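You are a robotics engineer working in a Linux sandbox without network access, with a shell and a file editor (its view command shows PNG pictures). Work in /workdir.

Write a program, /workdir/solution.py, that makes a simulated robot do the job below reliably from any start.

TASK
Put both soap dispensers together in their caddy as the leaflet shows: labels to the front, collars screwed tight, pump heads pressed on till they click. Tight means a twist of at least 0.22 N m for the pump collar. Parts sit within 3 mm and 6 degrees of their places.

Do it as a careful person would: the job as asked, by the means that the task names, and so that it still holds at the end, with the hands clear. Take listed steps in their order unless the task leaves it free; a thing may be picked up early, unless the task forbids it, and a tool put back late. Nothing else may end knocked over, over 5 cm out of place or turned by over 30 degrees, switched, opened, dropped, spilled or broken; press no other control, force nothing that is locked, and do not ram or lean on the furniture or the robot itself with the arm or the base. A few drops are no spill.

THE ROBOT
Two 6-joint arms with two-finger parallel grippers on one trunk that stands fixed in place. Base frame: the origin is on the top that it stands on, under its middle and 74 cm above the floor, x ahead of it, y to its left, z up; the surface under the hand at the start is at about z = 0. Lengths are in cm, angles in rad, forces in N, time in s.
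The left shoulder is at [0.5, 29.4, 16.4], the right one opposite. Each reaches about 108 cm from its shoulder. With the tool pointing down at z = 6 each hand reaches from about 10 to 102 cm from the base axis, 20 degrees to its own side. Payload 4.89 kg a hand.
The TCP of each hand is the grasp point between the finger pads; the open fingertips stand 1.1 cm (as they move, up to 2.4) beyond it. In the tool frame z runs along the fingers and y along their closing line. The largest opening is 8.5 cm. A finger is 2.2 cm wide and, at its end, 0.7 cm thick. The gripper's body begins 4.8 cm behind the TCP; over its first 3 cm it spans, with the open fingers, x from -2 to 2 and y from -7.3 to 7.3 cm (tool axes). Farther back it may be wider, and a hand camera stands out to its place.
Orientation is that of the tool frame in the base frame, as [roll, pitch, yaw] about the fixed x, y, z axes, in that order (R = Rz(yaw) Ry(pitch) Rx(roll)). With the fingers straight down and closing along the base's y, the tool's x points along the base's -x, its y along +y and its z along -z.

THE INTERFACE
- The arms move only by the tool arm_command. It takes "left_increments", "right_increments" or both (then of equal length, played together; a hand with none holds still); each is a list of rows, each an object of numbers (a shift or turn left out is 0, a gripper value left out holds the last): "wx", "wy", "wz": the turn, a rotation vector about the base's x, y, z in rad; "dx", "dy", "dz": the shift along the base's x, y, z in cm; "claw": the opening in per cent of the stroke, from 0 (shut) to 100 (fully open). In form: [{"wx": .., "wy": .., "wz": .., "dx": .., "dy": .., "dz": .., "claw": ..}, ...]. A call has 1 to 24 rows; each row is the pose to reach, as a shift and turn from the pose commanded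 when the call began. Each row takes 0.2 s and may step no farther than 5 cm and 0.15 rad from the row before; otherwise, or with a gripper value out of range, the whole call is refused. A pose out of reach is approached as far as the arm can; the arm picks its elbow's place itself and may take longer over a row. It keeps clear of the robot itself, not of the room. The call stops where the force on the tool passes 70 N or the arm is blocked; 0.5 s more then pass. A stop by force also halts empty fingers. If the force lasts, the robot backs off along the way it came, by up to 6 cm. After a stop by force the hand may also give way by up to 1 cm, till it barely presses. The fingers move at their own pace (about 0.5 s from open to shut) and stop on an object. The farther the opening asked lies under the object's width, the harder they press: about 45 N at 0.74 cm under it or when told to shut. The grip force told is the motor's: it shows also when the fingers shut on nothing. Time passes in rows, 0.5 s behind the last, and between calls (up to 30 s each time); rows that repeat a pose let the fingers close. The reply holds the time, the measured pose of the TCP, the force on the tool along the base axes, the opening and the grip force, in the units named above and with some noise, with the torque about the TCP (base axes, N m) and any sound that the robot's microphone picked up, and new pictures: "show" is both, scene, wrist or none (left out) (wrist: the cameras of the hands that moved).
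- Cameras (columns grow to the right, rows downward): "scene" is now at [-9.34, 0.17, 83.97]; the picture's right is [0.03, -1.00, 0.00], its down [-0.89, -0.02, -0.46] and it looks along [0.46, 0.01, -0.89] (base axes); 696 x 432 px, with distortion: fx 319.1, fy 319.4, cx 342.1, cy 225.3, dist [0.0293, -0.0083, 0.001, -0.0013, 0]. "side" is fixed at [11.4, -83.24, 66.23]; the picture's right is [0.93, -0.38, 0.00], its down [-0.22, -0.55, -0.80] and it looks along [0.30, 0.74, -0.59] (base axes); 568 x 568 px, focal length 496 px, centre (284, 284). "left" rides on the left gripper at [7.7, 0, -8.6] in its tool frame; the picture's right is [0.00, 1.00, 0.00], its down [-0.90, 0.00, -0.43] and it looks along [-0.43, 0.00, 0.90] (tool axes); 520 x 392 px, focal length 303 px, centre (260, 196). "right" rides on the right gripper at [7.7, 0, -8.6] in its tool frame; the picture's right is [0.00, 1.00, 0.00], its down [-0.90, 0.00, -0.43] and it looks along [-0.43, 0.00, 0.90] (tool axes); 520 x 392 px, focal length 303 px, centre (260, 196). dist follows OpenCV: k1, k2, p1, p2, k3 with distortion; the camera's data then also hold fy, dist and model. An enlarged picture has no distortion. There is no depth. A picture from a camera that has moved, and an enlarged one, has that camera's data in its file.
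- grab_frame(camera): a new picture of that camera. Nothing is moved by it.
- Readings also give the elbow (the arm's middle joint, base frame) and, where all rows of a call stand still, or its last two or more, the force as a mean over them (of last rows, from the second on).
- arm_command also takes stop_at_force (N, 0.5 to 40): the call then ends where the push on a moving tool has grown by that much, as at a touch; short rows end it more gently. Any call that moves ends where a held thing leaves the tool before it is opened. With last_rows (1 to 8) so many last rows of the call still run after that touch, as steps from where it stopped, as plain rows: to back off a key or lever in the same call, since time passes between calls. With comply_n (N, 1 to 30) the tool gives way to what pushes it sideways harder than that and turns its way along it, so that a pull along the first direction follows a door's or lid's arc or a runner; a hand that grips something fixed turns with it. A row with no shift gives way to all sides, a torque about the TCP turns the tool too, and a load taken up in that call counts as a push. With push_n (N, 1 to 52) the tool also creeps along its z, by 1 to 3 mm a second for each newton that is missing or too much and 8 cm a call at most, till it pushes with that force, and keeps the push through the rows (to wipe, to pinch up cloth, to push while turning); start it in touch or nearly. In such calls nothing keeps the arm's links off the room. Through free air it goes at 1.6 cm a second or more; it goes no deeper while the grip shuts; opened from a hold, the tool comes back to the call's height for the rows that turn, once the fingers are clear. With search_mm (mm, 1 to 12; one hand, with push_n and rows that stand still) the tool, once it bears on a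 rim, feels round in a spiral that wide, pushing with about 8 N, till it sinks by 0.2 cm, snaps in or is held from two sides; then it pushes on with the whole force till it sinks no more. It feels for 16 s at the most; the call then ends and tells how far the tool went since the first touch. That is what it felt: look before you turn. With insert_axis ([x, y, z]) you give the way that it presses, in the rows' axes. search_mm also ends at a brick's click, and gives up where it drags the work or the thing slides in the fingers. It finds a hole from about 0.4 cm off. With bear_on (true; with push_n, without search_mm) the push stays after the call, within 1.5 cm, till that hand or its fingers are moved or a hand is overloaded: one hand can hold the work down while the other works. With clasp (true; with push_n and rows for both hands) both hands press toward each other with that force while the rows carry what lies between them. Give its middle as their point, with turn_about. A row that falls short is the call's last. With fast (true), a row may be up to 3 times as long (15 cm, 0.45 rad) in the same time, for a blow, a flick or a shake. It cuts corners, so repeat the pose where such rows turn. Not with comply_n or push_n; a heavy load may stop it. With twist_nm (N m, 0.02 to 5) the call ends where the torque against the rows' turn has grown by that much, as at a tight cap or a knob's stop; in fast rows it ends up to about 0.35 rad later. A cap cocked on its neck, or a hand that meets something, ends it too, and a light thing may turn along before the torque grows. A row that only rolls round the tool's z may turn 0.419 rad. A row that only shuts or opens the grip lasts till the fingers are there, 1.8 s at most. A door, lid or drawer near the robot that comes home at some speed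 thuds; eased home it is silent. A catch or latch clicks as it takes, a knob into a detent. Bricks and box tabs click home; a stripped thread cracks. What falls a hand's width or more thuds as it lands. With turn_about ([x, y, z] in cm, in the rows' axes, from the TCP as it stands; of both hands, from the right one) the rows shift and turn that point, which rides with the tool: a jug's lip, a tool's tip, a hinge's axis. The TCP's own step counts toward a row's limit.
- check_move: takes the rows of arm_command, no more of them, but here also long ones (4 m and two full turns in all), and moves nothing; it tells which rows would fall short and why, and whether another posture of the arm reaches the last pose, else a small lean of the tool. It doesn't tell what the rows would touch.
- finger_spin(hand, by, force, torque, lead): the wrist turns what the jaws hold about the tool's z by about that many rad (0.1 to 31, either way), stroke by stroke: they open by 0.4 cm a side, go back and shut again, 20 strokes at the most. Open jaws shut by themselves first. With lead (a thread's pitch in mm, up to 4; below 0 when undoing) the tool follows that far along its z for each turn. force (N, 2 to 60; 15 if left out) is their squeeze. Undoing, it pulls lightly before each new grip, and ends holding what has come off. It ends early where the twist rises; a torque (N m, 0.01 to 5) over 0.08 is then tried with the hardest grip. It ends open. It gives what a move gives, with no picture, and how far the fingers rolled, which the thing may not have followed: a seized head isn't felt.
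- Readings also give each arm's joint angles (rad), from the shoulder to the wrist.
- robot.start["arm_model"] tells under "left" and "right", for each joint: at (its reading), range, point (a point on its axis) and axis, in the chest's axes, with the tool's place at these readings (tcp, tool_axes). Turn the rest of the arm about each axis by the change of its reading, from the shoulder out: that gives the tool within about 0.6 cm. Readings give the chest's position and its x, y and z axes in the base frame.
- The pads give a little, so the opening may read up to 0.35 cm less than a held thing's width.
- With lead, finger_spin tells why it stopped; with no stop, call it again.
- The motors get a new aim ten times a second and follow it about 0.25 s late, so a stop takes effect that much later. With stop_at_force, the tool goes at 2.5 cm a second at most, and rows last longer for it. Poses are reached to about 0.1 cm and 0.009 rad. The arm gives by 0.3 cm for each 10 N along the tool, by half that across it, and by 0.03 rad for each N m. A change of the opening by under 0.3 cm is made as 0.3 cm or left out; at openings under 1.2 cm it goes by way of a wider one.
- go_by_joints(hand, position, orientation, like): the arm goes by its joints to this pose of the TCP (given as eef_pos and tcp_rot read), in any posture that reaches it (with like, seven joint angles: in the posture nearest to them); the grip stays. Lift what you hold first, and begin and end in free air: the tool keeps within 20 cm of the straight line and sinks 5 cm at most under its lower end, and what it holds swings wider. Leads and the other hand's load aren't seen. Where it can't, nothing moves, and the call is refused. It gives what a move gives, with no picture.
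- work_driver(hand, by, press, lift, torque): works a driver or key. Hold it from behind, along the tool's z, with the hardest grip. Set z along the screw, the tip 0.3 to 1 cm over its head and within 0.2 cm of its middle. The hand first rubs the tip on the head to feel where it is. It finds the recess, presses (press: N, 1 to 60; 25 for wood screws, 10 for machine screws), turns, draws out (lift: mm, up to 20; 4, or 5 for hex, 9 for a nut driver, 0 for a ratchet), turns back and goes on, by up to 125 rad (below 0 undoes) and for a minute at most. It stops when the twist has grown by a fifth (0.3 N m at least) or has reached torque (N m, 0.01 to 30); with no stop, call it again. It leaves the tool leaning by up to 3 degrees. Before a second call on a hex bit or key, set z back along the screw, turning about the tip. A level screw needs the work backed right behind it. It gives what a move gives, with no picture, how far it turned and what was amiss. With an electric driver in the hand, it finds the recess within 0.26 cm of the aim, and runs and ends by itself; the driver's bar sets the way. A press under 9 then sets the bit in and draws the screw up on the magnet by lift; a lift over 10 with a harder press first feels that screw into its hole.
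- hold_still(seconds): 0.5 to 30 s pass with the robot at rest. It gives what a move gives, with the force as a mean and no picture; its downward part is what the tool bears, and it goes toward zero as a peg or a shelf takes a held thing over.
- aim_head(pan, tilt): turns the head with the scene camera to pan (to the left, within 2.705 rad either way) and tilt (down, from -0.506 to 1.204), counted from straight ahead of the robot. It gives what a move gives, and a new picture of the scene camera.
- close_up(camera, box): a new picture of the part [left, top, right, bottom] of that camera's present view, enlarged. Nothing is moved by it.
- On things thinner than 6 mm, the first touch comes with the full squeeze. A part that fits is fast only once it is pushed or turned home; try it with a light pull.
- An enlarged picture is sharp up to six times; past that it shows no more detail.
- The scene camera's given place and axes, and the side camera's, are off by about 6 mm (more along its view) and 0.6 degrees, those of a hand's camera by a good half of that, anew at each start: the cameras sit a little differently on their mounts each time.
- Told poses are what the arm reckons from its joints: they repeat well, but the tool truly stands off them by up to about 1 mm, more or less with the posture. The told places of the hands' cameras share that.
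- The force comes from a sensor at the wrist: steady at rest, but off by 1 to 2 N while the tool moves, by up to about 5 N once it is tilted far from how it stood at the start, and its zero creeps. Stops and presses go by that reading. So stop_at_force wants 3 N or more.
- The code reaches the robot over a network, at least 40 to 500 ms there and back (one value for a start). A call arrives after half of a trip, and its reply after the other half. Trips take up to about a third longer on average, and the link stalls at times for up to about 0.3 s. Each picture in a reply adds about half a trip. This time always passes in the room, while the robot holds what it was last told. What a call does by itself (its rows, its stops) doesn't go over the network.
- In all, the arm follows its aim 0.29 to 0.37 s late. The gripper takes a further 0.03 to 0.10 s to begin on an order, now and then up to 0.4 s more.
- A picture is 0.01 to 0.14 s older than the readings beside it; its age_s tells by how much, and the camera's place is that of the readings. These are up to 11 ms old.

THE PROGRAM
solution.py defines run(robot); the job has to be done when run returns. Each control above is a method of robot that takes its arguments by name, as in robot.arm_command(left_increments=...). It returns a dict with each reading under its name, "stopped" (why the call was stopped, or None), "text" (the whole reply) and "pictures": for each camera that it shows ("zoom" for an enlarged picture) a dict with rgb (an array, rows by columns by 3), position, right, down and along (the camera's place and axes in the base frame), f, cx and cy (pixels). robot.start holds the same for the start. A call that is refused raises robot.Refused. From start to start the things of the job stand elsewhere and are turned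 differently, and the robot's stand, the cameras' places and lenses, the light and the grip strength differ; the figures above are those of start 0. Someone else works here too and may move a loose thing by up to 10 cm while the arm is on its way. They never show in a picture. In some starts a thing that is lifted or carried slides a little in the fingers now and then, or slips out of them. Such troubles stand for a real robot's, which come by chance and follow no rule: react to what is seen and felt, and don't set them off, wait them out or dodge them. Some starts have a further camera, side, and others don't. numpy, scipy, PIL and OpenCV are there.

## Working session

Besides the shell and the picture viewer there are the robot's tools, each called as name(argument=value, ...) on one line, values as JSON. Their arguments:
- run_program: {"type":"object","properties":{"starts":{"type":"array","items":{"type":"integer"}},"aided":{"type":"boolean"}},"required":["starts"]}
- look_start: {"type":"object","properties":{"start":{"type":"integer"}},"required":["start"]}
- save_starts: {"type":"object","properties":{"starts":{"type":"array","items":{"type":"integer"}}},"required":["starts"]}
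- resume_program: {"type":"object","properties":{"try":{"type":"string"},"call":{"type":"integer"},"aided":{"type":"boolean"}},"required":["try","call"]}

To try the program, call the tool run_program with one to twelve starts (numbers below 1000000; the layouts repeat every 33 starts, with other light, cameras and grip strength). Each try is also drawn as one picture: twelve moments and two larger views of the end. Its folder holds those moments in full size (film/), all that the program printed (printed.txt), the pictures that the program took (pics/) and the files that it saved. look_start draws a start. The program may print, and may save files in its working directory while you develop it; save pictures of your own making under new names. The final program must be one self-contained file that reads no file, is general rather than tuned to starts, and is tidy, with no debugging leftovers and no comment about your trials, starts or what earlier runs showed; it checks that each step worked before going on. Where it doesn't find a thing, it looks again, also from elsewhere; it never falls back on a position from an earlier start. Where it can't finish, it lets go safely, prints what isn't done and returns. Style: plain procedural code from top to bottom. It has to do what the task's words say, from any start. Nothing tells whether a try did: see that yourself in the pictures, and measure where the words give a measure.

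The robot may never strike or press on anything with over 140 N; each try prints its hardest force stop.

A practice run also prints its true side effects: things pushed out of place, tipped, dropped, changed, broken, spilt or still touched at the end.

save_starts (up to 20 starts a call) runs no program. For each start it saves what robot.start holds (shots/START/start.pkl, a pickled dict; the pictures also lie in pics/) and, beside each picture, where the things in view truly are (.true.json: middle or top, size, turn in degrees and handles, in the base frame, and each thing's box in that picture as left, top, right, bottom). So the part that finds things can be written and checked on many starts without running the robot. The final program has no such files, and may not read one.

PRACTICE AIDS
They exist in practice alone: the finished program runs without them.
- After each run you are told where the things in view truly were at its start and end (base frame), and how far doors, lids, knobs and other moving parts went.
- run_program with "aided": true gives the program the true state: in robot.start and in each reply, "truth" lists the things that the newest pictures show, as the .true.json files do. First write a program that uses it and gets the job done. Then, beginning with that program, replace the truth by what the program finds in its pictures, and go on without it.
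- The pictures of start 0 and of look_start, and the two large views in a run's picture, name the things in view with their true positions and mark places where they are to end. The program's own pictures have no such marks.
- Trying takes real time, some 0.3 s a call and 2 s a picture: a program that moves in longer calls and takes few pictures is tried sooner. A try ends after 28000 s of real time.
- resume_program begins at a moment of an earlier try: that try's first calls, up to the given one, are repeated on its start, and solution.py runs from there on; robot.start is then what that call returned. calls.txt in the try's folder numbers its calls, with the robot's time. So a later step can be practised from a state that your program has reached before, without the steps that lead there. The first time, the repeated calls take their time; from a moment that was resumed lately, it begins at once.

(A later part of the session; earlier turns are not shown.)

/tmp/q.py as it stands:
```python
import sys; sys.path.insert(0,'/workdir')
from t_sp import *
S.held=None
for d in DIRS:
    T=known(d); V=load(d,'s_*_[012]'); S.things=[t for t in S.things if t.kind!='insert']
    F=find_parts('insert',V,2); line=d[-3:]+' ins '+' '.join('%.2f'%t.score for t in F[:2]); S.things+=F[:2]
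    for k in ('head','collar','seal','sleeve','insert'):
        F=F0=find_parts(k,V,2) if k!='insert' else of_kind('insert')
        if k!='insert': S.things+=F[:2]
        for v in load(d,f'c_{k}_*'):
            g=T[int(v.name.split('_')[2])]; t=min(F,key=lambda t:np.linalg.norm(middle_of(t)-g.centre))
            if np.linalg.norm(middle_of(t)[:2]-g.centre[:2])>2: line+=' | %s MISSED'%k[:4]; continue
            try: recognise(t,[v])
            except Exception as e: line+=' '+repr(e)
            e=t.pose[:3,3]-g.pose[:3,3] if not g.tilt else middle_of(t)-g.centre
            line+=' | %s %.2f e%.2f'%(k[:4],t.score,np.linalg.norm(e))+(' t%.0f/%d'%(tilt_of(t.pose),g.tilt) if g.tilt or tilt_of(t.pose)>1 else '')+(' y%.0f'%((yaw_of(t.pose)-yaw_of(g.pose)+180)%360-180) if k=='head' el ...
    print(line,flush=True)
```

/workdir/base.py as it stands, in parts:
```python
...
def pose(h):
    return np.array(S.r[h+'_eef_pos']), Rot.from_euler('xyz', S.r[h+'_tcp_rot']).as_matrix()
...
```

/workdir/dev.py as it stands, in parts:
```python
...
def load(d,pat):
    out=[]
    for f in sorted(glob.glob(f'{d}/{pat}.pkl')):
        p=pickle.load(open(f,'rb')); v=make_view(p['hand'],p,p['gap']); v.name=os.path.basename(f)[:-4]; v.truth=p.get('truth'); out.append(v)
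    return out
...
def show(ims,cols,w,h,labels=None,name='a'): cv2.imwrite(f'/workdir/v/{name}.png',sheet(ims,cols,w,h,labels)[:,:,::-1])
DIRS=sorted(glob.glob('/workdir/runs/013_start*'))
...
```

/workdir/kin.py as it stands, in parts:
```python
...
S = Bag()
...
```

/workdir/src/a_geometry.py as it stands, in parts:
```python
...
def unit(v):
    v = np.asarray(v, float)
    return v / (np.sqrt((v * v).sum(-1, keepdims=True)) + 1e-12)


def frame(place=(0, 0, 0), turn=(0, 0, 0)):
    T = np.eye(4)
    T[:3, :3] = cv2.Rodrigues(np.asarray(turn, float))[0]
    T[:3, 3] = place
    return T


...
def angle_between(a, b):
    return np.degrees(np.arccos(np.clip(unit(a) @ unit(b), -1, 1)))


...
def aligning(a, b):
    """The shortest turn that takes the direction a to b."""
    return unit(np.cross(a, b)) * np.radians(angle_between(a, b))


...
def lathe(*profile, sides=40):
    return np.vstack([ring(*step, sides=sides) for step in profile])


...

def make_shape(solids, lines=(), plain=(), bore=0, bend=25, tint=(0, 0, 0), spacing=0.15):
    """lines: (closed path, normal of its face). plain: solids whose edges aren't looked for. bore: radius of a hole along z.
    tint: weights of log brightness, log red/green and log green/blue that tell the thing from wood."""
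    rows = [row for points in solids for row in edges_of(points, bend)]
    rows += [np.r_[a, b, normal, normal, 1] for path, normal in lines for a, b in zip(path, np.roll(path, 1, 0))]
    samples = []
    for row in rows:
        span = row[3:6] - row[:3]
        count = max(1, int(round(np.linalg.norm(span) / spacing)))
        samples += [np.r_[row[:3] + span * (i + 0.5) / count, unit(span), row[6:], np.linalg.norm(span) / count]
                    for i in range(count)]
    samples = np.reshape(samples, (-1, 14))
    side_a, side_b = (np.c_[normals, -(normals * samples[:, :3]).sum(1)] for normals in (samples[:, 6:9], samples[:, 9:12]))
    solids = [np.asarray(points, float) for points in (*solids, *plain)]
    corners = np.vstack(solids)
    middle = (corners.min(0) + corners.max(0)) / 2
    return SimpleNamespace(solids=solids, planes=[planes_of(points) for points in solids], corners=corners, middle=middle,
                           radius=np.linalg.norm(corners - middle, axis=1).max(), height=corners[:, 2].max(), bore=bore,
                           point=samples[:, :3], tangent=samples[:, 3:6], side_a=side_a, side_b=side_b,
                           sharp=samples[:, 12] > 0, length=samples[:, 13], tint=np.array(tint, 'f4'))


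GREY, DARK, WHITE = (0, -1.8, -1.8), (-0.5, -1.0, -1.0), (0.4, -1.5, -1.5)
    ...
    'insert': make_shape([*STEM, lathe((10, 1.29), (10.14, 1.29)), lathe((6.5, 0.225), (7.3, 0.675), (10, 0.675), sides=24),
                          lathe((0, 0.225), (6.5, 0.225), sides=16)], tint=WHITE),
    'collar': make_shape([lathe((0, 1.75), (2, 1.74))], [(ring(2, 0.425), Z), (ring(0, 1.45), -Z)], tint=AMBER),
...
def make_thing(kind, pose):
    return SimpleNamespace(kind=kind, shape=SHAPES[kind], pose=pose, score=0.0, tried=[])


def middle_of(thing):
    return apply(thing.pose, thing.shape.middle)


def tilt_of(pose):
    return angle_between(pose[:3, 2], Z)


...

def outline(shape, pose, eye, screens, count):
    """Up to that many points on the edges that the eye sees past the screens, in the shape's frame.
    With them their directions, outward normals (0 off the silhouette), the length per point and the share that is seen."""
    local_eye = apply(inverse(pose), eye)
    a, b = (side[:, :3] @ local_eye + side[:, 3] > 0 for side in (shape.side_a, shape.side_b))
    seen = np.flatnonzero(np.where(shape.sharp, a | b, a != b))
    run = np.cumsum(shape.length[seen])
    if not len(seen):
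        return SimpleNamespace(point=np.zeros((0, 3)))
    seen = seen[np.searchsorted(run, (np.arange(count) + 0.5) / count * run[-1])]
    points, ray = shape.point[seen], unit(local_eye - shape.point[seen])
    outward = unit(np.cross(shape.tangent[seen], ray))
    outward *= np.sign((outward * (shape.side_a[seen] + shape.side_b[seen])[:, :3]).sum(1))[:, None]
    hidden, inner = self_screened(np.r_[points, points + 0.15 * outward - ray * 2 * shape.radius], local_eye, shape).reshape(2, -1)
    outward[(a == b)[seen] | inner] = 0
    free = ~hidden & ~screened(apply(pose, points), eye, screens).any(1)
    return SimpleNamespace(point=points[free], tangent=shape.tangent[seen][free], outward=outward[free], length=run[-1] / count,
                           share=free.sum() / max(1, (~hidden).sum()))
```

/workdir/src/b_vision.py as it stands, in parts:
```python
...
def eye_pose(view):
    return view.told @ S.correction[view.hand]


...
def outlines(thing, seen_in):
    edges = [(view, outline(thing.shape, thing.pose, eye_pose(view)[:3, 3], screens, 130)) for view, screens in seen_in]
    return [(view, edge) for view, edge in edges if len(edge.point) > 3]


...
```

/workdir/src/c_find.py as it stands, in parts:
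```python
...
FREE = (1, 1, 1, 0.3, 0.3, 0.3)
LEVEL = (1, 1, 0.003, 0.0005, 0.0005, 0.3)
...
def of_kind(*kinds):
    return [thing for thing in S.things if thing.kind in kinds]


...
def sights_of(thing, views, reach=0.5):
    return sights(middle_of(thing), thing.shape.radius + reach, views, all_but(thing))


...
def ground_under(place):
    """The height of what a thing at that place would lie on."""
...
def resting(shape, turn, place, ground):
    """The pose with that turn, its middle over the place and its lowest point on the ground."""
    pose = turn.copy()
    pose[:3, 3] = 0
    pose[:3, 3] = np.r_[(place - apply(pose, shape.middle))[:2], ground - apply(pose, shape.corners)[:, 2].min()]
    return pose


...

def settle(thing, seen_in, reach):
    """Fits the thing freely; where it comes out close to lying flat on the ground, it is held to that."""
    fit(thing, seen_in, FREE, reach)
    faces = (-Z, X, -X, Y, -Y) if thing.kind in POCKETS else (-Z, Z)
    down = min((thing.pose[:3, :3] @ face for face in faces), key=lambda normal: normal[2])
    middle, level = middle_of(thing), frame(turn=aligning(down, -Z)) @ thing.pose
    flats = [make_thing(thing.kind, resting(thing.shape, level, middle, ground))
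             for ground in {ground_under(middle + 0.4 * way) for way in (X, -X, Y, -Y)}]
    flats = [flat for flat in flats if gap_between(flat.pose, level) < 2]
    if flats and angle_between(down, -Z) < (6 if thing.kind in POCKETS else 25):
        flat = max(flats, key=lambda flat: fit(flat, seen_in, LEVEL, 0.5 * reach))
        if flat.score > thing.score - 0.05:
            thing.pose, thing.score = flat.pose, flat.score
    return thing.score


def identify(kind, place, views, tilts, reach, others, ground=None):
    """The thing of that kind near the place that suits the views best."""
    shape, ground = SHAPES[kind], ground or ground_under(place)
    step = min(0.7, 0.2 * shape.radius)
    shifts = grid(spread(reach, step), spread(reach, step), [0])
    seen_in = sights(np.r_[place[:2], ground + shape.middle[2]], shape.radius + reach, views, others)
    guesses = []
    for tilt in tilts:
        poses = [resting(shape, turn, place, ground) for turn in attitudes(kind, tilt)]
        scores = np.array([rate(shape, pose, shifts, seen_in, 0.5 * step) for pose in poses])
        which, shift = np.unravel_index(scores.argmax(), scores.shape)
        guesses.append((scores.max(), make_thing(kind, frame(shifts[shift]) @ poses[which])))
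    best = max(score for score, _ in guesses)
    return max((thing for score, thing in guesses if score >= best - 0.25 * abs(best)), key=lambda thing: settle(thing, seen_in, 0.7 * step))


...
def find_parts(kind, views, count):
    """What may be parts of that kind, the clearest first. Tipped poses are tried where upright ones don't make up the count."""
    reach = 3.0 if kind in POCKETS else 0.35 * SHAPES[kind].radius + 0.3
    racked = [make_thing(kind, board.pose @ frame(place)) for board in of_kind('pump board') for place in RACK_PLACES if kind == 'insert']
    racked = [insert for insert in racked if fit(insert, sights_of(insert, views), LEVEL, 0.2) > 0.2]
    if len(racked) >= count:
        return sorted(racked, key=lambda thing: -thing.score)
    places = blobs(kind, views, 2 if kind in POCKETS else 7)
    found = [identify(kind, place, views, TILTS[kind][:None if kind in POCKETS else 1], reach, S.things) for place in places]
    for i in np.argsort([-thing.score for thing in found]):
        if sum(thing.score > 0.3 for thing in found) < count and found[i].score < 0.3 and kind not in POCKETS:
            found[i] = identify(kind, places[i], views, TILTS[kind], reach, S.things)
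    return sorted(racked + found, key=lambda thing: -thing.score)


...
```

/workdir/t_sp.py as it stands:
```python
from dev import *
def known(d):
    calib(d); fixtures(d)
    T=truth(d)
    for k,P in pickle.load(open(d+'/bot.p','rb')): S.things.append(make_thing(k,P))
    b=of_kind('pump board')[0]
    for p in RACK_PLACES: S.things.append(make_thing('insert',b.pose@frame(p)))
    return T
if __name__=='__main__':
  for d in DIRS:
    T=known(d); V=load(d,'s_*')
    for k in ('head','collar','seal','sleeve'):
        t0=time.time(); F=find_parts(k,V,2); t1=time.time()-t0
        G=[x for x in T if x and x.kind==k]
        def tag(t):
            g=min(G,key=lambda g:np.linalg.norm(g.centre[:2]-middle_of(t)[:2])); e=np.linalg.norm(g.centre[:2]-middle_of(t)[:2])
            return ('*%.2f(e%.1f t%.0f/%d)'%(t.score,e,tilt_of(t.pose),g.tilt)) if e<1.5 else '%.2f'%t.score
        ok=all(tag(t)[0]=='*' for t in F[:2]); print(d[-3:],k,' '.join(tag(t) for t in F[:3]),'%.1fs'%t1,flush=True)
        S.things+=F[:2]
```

View /workdir/v/a.png

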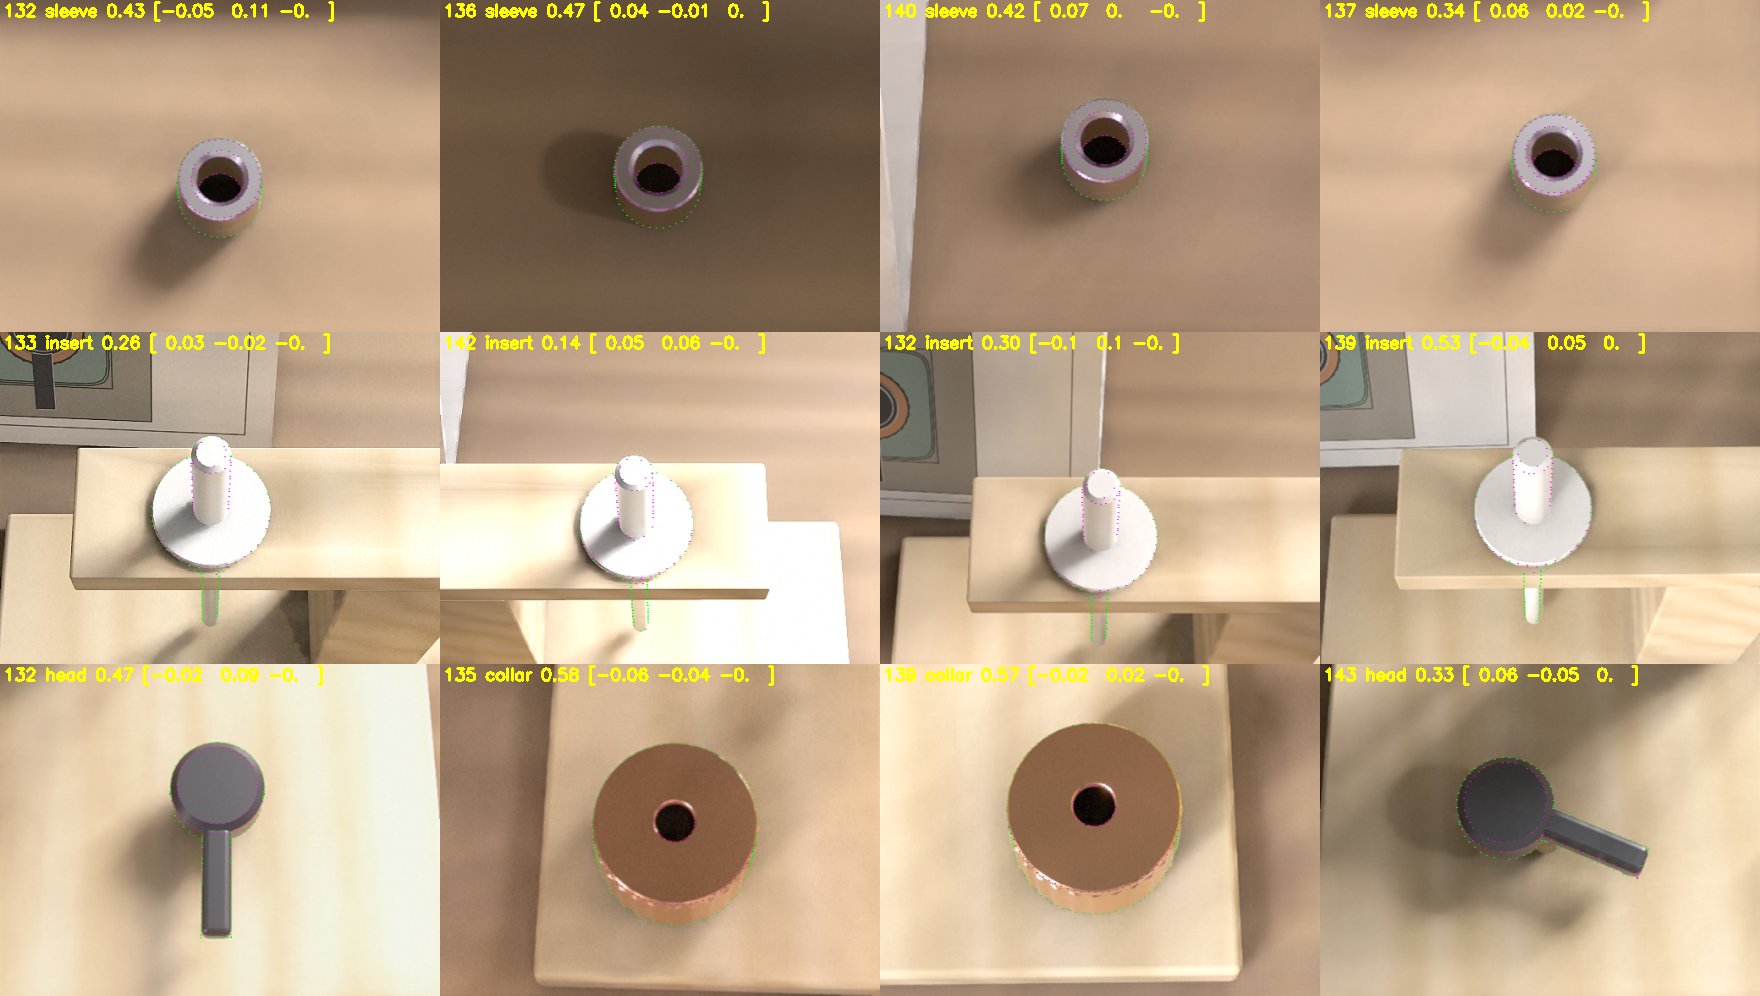

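```bash
cd /workdir && cat > /tmp/q3.py <<'E'
import sys; sys.path.insert(0,'/workdir')
from t_sp import *
S.held=None
full=SHAPES['insert']
top=make_shape([*STEM, lathe((10, 1.29), (10.14, 1.29)), lathe((6.5, 0.225), (7.3, 0.675), (10, 0.675), sides=24)],plain=[lathe((0, 0.225), (6.5, 0.225), sides=16)], tint=WHITE)
fl=make_shape([lathe((10, 1.29), (10.14, 1.29))],plain=[*STEM, lathe((6.5, 0.225), (7.3, 0.675), (10, 0.675), sides=24),lathe((0, 0.225), (6.5, 0.225), sides=16)], tint=WHITE)
for d in DIRS:
    T=known(d); V=load(d,'s_*_[012]'); S.things=[t for t in S.things if t.kind!='insert']; b=of_kind('pump board')[0]
    line=d[-3:]
    for sh in (full,top,fl):
        SHAPES['insert']=sh; line+=' |'
        for p in RACK_PLACES+[(-7.5,0,1.4)]:
            t=make_thing('insert',b.pose@frame(p)); line+=' %.2f'%fit(t,sights_of(t,V),LEVEL,0.2)
        line+=' c'
        for v in load(d,'c_insert_*'):
            g=T[int(v.name.split('_')[2])]; t=make_thing('insert',g.pose.copy()); line+=' %.2f'%fit(t,sights_of(t,[v]),LEVEL,0.3)
    print(line)
E
OPENBLAS_NUM_THREADS=1 python /tmp/q3.py
```

```text
132 | 0.22 0.30 0.02 c 0.30 0.24 | 0.31 0.28 0.03 c 0.48 0.47 | 0.35 0.37 0.05 c 0.56 0.57
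133 | 0.26 0.24 0.04 c 0.26 0.27 | 0.37 0.30 0.05 c 0.48 0.51 | 0.44 0.31 0.07 c 0.54 0.57
134 | 0.25 0.22 0.03 c 0.33 0.31 | 0.32 0.25 0.04 c 0.55 0.54 | 0.43 0.30 0.07 c 0.58 0.55
135 | 0.36 0.30 0.03 c 0.32 0.25 | 0.41 0.41 0.05 c 0.51 0.51 | 0.45 0.49 0.07 c 0.58 0.59
136 | 0.43 0.37 0.02 c 0.43 0.34 | 0.44 0.39 0.02 c 0.56 0.53 | 0.52 0.50 0.02 c 0.61 0.57
137 | 0.24 0.23 0.03 c 0.35 0.24 | 0.32 0.29 0.02 c 0.51 0.53 | 0.38 0.37 0.11 c 0.55 0.57
138 | 0.36 0.29 0.02 c 0.40 0.38 | 0.36 0.39 0.03 c 0.56 0.55 | 0.43 0.48 0.07 c 0.60 0.63
139 | 0.40 0.31 0.04 c 0.53 0.49 | 0.39 0.33 0.04 c 0.57 0.58 | 0.47 0.37 0.05 c 0.60 0.59
140 | 0.32 0.35 0.03 c 0.43 0.35 | 0.40 0.44 0.03 c 0.52 0.53 | 0.50 0.51 0.07 c 0.57 0.58
141 | 0.42 0.41 0.07 c 0.44 0.42 | 0.44 0.43 0.06 c 0.60 0.58 | 0.51 0.51 0.12 c 0.60 0.58
142 | 0.31 0.21 0.01 c 0.26 0.14 | 0.37 0.24 0.02 c 0.47 0.40 | 0.43 0.28 0.09 c 0.55 0.49
143 | 0.34 0.23 0.04 c 0.35 0.24 | 0.36 0.30 0.05 c 0.51 0.49 | 0.39 0.36 0.11 c 0.58 0.56
```

```bash
cd /workdir && python - <<'E'
import re
p='src/a_geometry.py'; s=open(p).read()
s=s.replace('''def make_shape(solids, lines=(), plain=(), bore=0, bend=25, tint=(0, 0, 0), spacing=0.15):
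    """lines: (closed path, normal of its face). plain: solids whose edges aren't looked for. bore: radius of a hole along z.
    tint: weights of log brightness, log red/green and log green/blue that tell the thing from wood."""''','''def make_shape(solids, lines=(), plain=(), bore=0, bend=25, tint=(0, 0, 0), spacing=0.15, faint_below=-1):
    """lines: (closed path, normal of its face). plain: solids whose edges aren't looked for. bore: radius of a hole along z.
    tint: weights of log brightness, log red/green and log green/blue that tell the thing from wood.
    faint_below: edges under this height are measured, but may fail to show."""''')
s=s.replace("sharp=samples[:, 12] > 0, length=samples[:, 13], tint=np.array(tint, 'f4'))","sharp=samples[:, 12] > 0, length=samples[:, 13], clear=samples[:, 2] > faint_below, tint=np.array(tint, 'f4'))")
s=s.replace("lathe((0, 0.225), (6.5, 0.225), sides=16)], tint=WHITE),","lathe((0, 0.225), (6.5, 0.225), sides=16)], tint=WHITE, faint_below=6.5),")
s=s.replace("def outline(shape, pose, eye, screens, count):","def outline(shape, pose, eye, screens, count, faint=False):")
s=s.replace("seen = np.flatnonzero(np.where(shape.sharp, a | b, a != b))","seen = np.flatnonzero(np.where(shape.sharp, a | b, a != b) & (shape.clear | faint))")
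open(p,'w').write(s)
p='src/b_vision.py'; s=open(p).read()
s=s.replace("screens, 130)) for view","screens, 130, faint=True)) for view")
open(p,'w').write(s)
p='src/c_find.py'; s=open(p).read()
s=s.replace("if flat.score > thing.score - 0.05:","if flat.score > thing.score * (0.6 if thing.kind == 'sleeve' else 0.75):")
s=s.replace("LEVEL, 0.2) > 0.2]","LEVEL, 0.2) > 0.14]")
open(p,'w').write(s)
E
sed -n '/^def recognise/,/^def face_label/p' src/g_handle.py; export OPENBLAS_NUM_THREADS=1; time python /tmp/q.py
```

```text
def recognise(part, views):
    """Finds the part's pose in close views. If it isn't there, it is struck off."""
    seen_in, lowest = sights_of(part, views), apply(part.pose, part.shape.corners)[:, 2].min()
    settle(part, seen_in, 0.3)
    if part.score < 0.45 or tilt_of(part.pose) > 1:
        reach = 3.5 if part.kind in POCKETS else 1.2
        rival = identify(part.kind, middle_of(part), views, TILTS[part.kind], reach, all_but(part), lowest if lowest > 5 else None)
        if rival.score > part.score + 0.02:
            part.pose, part.score = rival.pose, rival.score
    if part.score < 0.22:
        S.things = all_but(part)
        S.outdated |= part.kind in POCKETS
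        raise Setback(f'the {part.kind} is not where it was seen')


def face_label(bottle, views):
132 ins 0.30 0.27 | head 0.51 e0.09 y-0 | head 0.50 e0.63 t7/0 y-0 | coll 0.63 e0.17 | coll 0.60 e0.13 | seal 0.63 e0.07 | seal 0.60 e0.15 | slee 0.44 e0.12 | slee 0.58 e0.63 t16/0 | inse 0.45 e0.17 | inse 0.47 e0.19
133 ins 0.36 0.29 | head 0.50 e0.11 y0 | head 0.53 e0.09 y0 | coll 0.68 e0.08 | coll 0.60 e0.05 | seal 0.51 e0.34 t44/44 | seal 0.64 e0.17 | slee 0.49 e0.05 | slee 0.50 e0.05 | inse 0.46 e0.34 t2/0 | inse 0.43 e0.32 t2/0
134 ins 0.32 0.25 | head 0.52 e0.04 y1 | head 0.53 e0.04 y1 | coll 0.57 e0.05 | coll 0.61 e0.05 | seal 0.66 e0.19 | seal 0.66 e0.08 | slee 0.43 e0.11 | slee 0.46 e0.04 | inse 0.49 e0.32 t2/0 | inse 0.45 e0.06
135 ins 0.41 0.40 | head 0.46 e0.07 y-1 | head 0.48 e0.11 y-0 | coll 0.57 e0.17 | coll 0.57 e0.07 | seal 0.65 e0.16 | seal 0.65 e0.08 | slee 0.44 e0.18 | slee 0.49 e0.06 | inse 0.51 e0.18 | inse 0.52 e0.08
136 ins 0.43 0.38 | head 0.46 e0.13 y0 | head 0.50 e0.09 y0 | coll 0.64 e0.03 | coll 0.62 e0.04 | seal 0.59 e0.24 t43/42 | seal 0.58 e0.18 | slee 0.38 e0.06 | slee 0.64 e0.45 t16/0 | inse 0.55 e0.04 | inse 0.41 e0.46
137 ins 0.32 0.29 | head 0.51 e0.11 y0 | head 0.51 e0.10 y0 | coll 0.59 e0.03 | coll 0.58 e0.05 | seal 0.62 e0.15 | seal 0.64 e0.06 | slee 0.34 e0.06 | slee 0.42 e0.04 | inse 0.35 e0.44 | inse 0.46 e0.14
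138 ins 0.39 0.39 | head 0.53 e0.03 y-0 | head 0.54 e0.01 y0 | coll 0.59 e0.09 | coll 0.63 e0.10 | seal 0.49 e0.11 t40/39 | seal 0.62 e0.12 | slee 0.46 e0.08 | slee 0.42 e0.01 | inse 0.46 e0.41 | inse 0.47 e0.41
139 ins 0.39 0.33 | head 0.53 e0.05 y1 | head 0.49 e0.07 y0 | coll 0.57 e0.03 | coll 0.59 e0.07 | seal 0.61 e0.08 | seal 0.66 e0.10 | slee 0.45 e0.08 | slee 0.49 e0.06 | inse 0.57 e0.08 | inse 0.55 e0.14
140 ins 0.44 0.40 | head 0.50 e0.11 y-0 | head 0.52 e0.12 y-0 | coll 0.60 e0.02 | coll 0.62 e0.04 | seal 0.63 e0.08 | seal 0.62 e0.11 | slee 0.60 e0.47 t17/0 | slee 0.45 e0.07 | inse 0.53 e0.05 | inse 0.54 e0.06
141 ins 0.43 0.43 | head 0.52 e0.12 y-0 | head 0.53 e0.13 y-0 | coll 0.60 e0.08 | coll 0.62 e0.02 | seal 0.64 e0.11 | seal 0.67 e0.13 | slee 0.48 e0.05 | slee 0.43 e0.09 | inse 0.43 e0.44 | inse 0.46 e0.46
142 ins 0.38 0.23 | head 0.50 e0.05 y0 | head 0.49 e0.04 y0 | coll 0.65 e0.03 | coll 0.58 e0.07 | seal 0.62 e0.11 | seal 0.65 e0.11 | slee 0.46 e0.06 | slee 0.65 e0.36 t16/0 | inse 0.43 e0.11 | inse 0.35 e0.17
143 ins 0.34 0.30 | head 0.33 e0.08 y-0 | head 0.40 e0.06 y-0 | coll 0.60 e0.01 | coll 0.61 e0.04 | seal 0.65 e0.01 | seal 0.65 e0.05 | slee 0.42 e0.10 | slee 0.46 e0.05 | inse 0.47 e0.10 | inse 0.46 e0.11
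real	1m59.916s
user	1m56.514s
sys	0m1.441s
```

```bash
cd /workdir && python - <<'E'
p='src/c_find.py'; s=open(p).read()
a=s.index('def settle('); b=s.index('def identify(')
s=s[:a]+'''def settle(thing, seen_in, reach):
    """Fits the thing freely; where it comes out close to lying flat on the ground, that is taken as the likelier pose."""
    fit(thing, seen_in, FREE, reach)
    faces = (-Z, X, -X, Y, -Y) if thing.kind in POCKETS else (-Z, Z)
    down = min((thing.pose[:3, :3] @ face for face in faces), key=lambda normal: normal[2])
    if not seen_in or angle_between(down, -Z) > (6 if thing.kind in POCKETS else 25):
        return thing.score
    middle, level = middle_of(thing), frame(turn=aligning(down, -Z)) @ thing.pose
    ray = sum(unit(eye_pose(view)[:3, 3] - middle) for view, _ in seen_in)
    grounds = [RACK_PLACES[0][2]] if thing.kind == 'insert' else {ground_under(middle + 0.4 * way) for way in (X, -X, Y, -Y)}
    thing.score *= 0.88 if thing.kind in POCKETS else 0.6 if thing.kind == 'sleeve' else 0.75
    for ground in grounds:
        flat = make_thing(thing.kind, resting(thing.shape, level, middle, ground))
        lift = (middle_of(flat) - middle)[2]
        flat.pose[:2, 3] += ray[:2] / ray[2] * lift
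        if abs(lift) < 2 and fit(flat, seen_in, LEVEL, 0.5 * reach) > thing.score:
            thing.pose, thing.score = flat.pose, flat.score
    return thing.score


'''+s[b:]
open(p,'w').write(s)
p='src/g_handle.py'; s=open(p).read()
s=s.replace("if part.score < 0.45 or tilt_of(part.pose) > 1:","if part.score < 0.4 or tilt_of(part.pose) > 1:")
s=s.replace("if rival.score > part.score + 0.02:","if rival.score > part.score + 0.05:")
open(p,'w').write(s)
E
export OPENBLAS_NUM_THREADS=1; time python /tmp/q.py
```

```text
132 ins 0.30 0.27 | head 0.51 e0.09 y-0 | head 0.47 e0.09 y0 | coll 0.61 e0.17 | coll 0.60 e0.13 | seal 0.63 e0.07 | seal 0.60 e0.15 | slee 0.44 e0.12 | slee 0.40 e0.12 | inse 0.46 e0.15 | inse 0.52 e0.13
133 ins 0.36 0.29 | head 0.50 e0.11 y0 | head 0.53 e0.09 y0 | coll 0.68 e0.07 | coll 0.62 e0.05 | seal 0.51 e0.34 t44/44 | seal 0.64 e0.17 | slee 0.49 e0.05 | slee 0.50 e0.05 | inse 0.46 e0.04 | inse 0.46 e0.08
134 ins 0.32 0.25 | head 0.52 e0.04 y1 | head 0.53 e0.04 y1 | coll 0.59 e0.05 | coll 0.60 e0.05 | seal 0.66 e0.19 | seal 0.66 e0.08 | slee 0.41 e0.11 | slee 0.46 e0.04 | inse 0.50 e0.05 | inse 0.47 e0.06
135 ins 0.41 0.40 | head 0.46 e0.07 y-1 | head 0.48 e0.11 y-0 | coll 0.57 e0.17 | coll 0.57 e0.07 | seal 0.65 e0.16 | seal 0.65 e0.08 | slee 0.44 e0.18 | slee 0.50 e0.06 | inse 0.49 e0.12 | inse 0.52 e0.05
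136 ins 0.43 0.38 | head 0.46 e0.13 y0 | head 0.50 e0.09 y0 | coll 0.64 e0.03 | coll 0.62 e0.04 | seal 0.59 e0.24 t43/42 | seal 0.58 e0.18 | slee 0.36 e0.06 | slee 0.41 e0.04 | inse 0.55 e0.07 | inse 0.53 e0.08
137 ins 0.32 0.29 | head 0.51 e0.11 y0 | head 0.51 e0.10 y0 | coll 0.55 e0.03 | coll 0.56 e0.05 | seal 0.62 e0.15 | seal 0.64 e0.06 | slee 0.34 e0.06 | slee 0.41 e0.04 | inse 0.48 e0.07 | inse 0.44 e0.04
138 ins 0.39 0.39 | head 0.53 e0.03 y-0 | head 0.54 e0.01 y0 | coll 0.59 e0.09 | coll 0.63 e0.10 | seal 0.49 e0.12 t40/39 | seal 0.62 e0.12 | slee 0.46 e0.08 | slee 0.40 e0.01 | inse 0.55 e0.08 | inse 0.56 e0.08
139 ins 0.39 0.33 | head 0.53 e0.05 y1 | head 0.49 e0.07 y0 | coll 0.57 e0.03 | coll 0.58 e0.07 | seal 0.61 e0.08 | seal 0.66 e0.10 | slee 0.49 e0.08 | slee 0.50 e0.06 | inse 0.53 e0.05 | inse 0.58 e0.10
140 ins 0.44 0.40 | head 0.50 e0.11 y-0 | head 0.52 e0.12 y-0 | coll 0.60 e0.02 | coll 0.62 e0.04 | seal 0.63 e0.08 | seal 0.62 e0.11 | slee 0.43 e0.07 | slee 0.45 e0.07 | inse 0.53 e0.05 | inse 0.53 e0.04
141 ins 0.43 0.43 | head 0.52 e0.12 y-0 | head 0.53 e0.13 y-0 | coll 0.60 e0.07 | coll 0.62 e0.02 | seal 0.64 e0.11 | seal 0.67 e0.13 | slee 0.48 e0.05 | slee 0.45 e0.09 | inse 0.58 e0.05 | inse 0.55 e0.07
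142 ins 0.38 0.23 | head 0.50 e0.05 y0 | head 0.49 e0.04 y0 | coll 0.65 e0.03 | coll 0.58 e0.07 | seal 0.62 e0.11 | seal 0.65 e0.11 | slee 0.43 e0.06 | slee 0.45 e0.09 | inse 0.44 e0.07 | inse 0.36 e0.08
143 ins 0.34 0.30 | head 0.33 e0.08 y-0 | head 0.40 e0.06 y-0 | coll 0.61 e0.01 | coll 0.61 e0.04 | seal 0.65 e0.01 | seal 0.65 e0.05 | slee 0.41 e0.10 | slee 0.46 e0.05 | inse 0.50 e0.09 | inse 0.51 e0.07
real	2m3.333s
user	2m2.994s
sys	0m1.135s
```

```bash
cd /workdir && cat t_bot.py; cat kin.py | head -80; cat runs/013_start132/calls.txt | head -8
```

```text
from dev import *
ims=[]
for d in DIRS:
    calib(d); fixtures(d); T=truth(d); V=load(d,'s_*_[012]')
    for k in ('green bottle','amber bottle'):
        t0=time.time(); F=find_parts(k,V,1); t=F[0]; g=[x for x in T if x and x.kind==k][0]; t1=time.time()-t0
        i=[j for j,x in enumerate(T) if x is g][0]; W=load(d,f'c_bottle_{i}_*'); u=identify(k,middle_of(t),W,TILTS[k],3.5,S.things); S.things.append(t); t2=time.time()-t0-t1
        print(d[-3:],k[:5],['%.2f'%x.score for x in F],(middle_of(t)-g.centre).round(1),'tilt %.0f/%d'%(tilt_of(t.pose),g.tilt),'| close',len(W),'%.2f'%u.score,(middle_of(u)-g.centre).round(2),'%.1f'%tilt_of(u.pose),'%.0f'%((yaw_of(u.pose)-yaw_of(g.pose)+45)%90-45),'%.1fs %.1fs'%(t1,t2),flush=True)
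        t.pose=u.pose; DEBUG.clear(); sg=label_signs(t,V+W); print('      ',sg.round(1),'true',round((yaw_of(g.pose)-yaw_of(u.pose))/90)%4,' '.join('%d:%.2f/%d=%.2f'%x for x in DEBUG))
    pickle.dump([(t.kind,t.pose) for t in S.things[-2:]],open(d+'/bot.p','wb'))
import numpy as np, cv2, pickle, os, sys, time
from types import SimpleNamespace as Bag
from scipy.spatial.transform import Rotation

S = Bag()
HANDS = ('left', 'right')
UP = np.array([0., 0, 1])
def unit(v):
    v = np.asarray(v, float); return v / np.linalg.norm(v)
def turn(w): return cv2.Rodrigues(np.asarray(w, float))[0]
def rotvec(R): return Rotation.from_matrix(R).as_rotvec()
def frame(p=(0, 0, 0), w=(0, 0, 0)):
    T = np.eye(4); T[:3, :3] = turn(w); T[:3, 3] = p; return T
def inverse(T):
    I = np.eye(4); I[:3, :3] = T[:3, :3].T; I[:3, 3] = -T[:3, :3].T @ T[:3, 3]; return I
def apply(T, P): return np.asarray(P, float) @ T[:3, :3].T + T[:3, 3]
def shifted(T, d):
    T = T.copy(); T[:3, 3] += d; return T
FLIP = frame(w=(0, np.pi, 0))
def downward(p, yaw): return frame(p, (0, 0, yaw)) @ FLIP
MOUNT = frame((7.7, 0, -8.6), (0, -0.445, 0)) @ frame(w=(0, 0, np.pi / 2))
TURNING = [0, 1, 3, 4, 5, 6]
def init(robot):
    S.robot = robot; S.now = robot.start; S.arm = {}; S.truth = {}
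    for h in HANDS:
        m = robot.start['arm_model'][h]
        tool = np.eye(4); tool[:3, :3] = np.array(m['tool_axes']).T; tool[:3, 3] = m['tcp']
        chest = np.eye(4); chest[:3, :3] = np.array(robot.start['chest axes']).T; chest[:3, 3] = robot.start['chest position']
        S.arm[h] = Bag(at=np.array(m['at'])[TURNING], range=np.array(m['range'])[TURNING], point=apply(chest, np.array(m['point'])[TURNING]),
                       axis=np.array(m['axis'])[TURNING] @ chest[:3, :3].T, tool=chest @ tool)
def joints(h): return np.array(S.now[h + '_joint angles'])[TURNING]
def tool(h): return frame(S.now[h + '_eef_pos'], Rotation.from_euler('xyz', S.now[h + '_tcp_rot']).as_rotvec())
def chain(h, q):
    a = S.arm[h]; T = np.eye(4); pts, axes = [], []
    for p, w, d in zip(a.point, a.axis, q - a.at):
        pts.append(apply(T, p)); axes.append(T[:3, :3] @ w)
        J = frame(w=w * d); J[:3, 3] = p - J[:3, :3] @ p
        T = T @ J
    return np.array(pts), np.array(axes), T @ a.tool
def solve(h, T, q):
    q = q.copy()
    for _ in range(40):
        pts, axes, N = chain(h, q)
        e = np.r_[T[:3, 3] - N[:3, 3], 20 * rotvec(T[:3, :3] @ N[:3, :3].T)]
        if np.linalg.norm(e) < 0.01: return q
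        J = np.vstack([np.cross(axes, N[:3, 3] - pts).T, 20 * axes.T])
        d = np.linalg.solve(J.T @ J + 0.5 * np.eye(6), J.T @ e)
        q += d * min(1, 0.5 / np.abs(d).max())
    return None
def posture(h, T):
    q = solve(h, T, S.arm[h].at)
    if q is None: return None
    q[5] = (q[5] + np.pi) % (2 * np.pi) - np.pi
    r = S.arm[h].range
    return q if np.all((q > r[:, 0]) & (q < r[:, 1])) else None
def rows_to(h, poses, claw=None):
    T0 = tool(h); rows = []
    for T in poses:
        v = np.r_[T[:3, 3] - T0[:3, 3], rotvec(T[:3, :3] @ T0[:3, :3].T)]
        rows.append(dict(zip(('dx', 'dy', 'dz', 'wx', 'wy', 'wz'), map(float, v))))
        if claw is not None: rows[-1]['claw'] = float(claw / 8.5 * 100)
    return rows
def send(h, rows, **k):
    S.now = S.robot.arm_command(**{h + '_increments': rows}, **k); return S.now
def between(A, B, step=4.5, angle=0.135):
    w = rotvec(B[:3, :3] @ A[:3, :3].T); d = B[:3, 3] - A[:3, 3]
    n = max(1, int(np.ceil(max(np.linalg.norm(d) / step, np.linalg.norm(w) / angle))))
    out = []
    for s in np.arange(1, n + 1) / n:
        T = frame(A[:3, 3] + s * d); T[:3, :3] = turn(s * w) @ A[:3, :3]; out.append(T)
    return out
def play(h, poses, claw=None, **k):
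    for i in range(0, len(poses), 24):
        send(h, rows_to(h, poses[i:i + 24], claw), **k)
        if S.now['stopped']: return False
    ok = np.linalg.norm(tool(h)[:3, 3] - poses[-1][:3, 3]) < 0.5
    if not ok: print('SHORT', tool(h)[:3, 3], poses[-1][:3, 3]); extra()
    return ok
def line(h, T, claw=None, step=4.5, **k): return play(h, between(tool(h), T, step), claw, **k)
def swing(h, T, claw=None):
1 1.2 s arm_command
2 2.4 s arm_command
3 4.0 s arm_command
4 6.0 s arm_command
5 6.2 s grab_frame
6 7.9 s arm_command
7 8.0 s grab_frame
8 9.7 s arm_command
```

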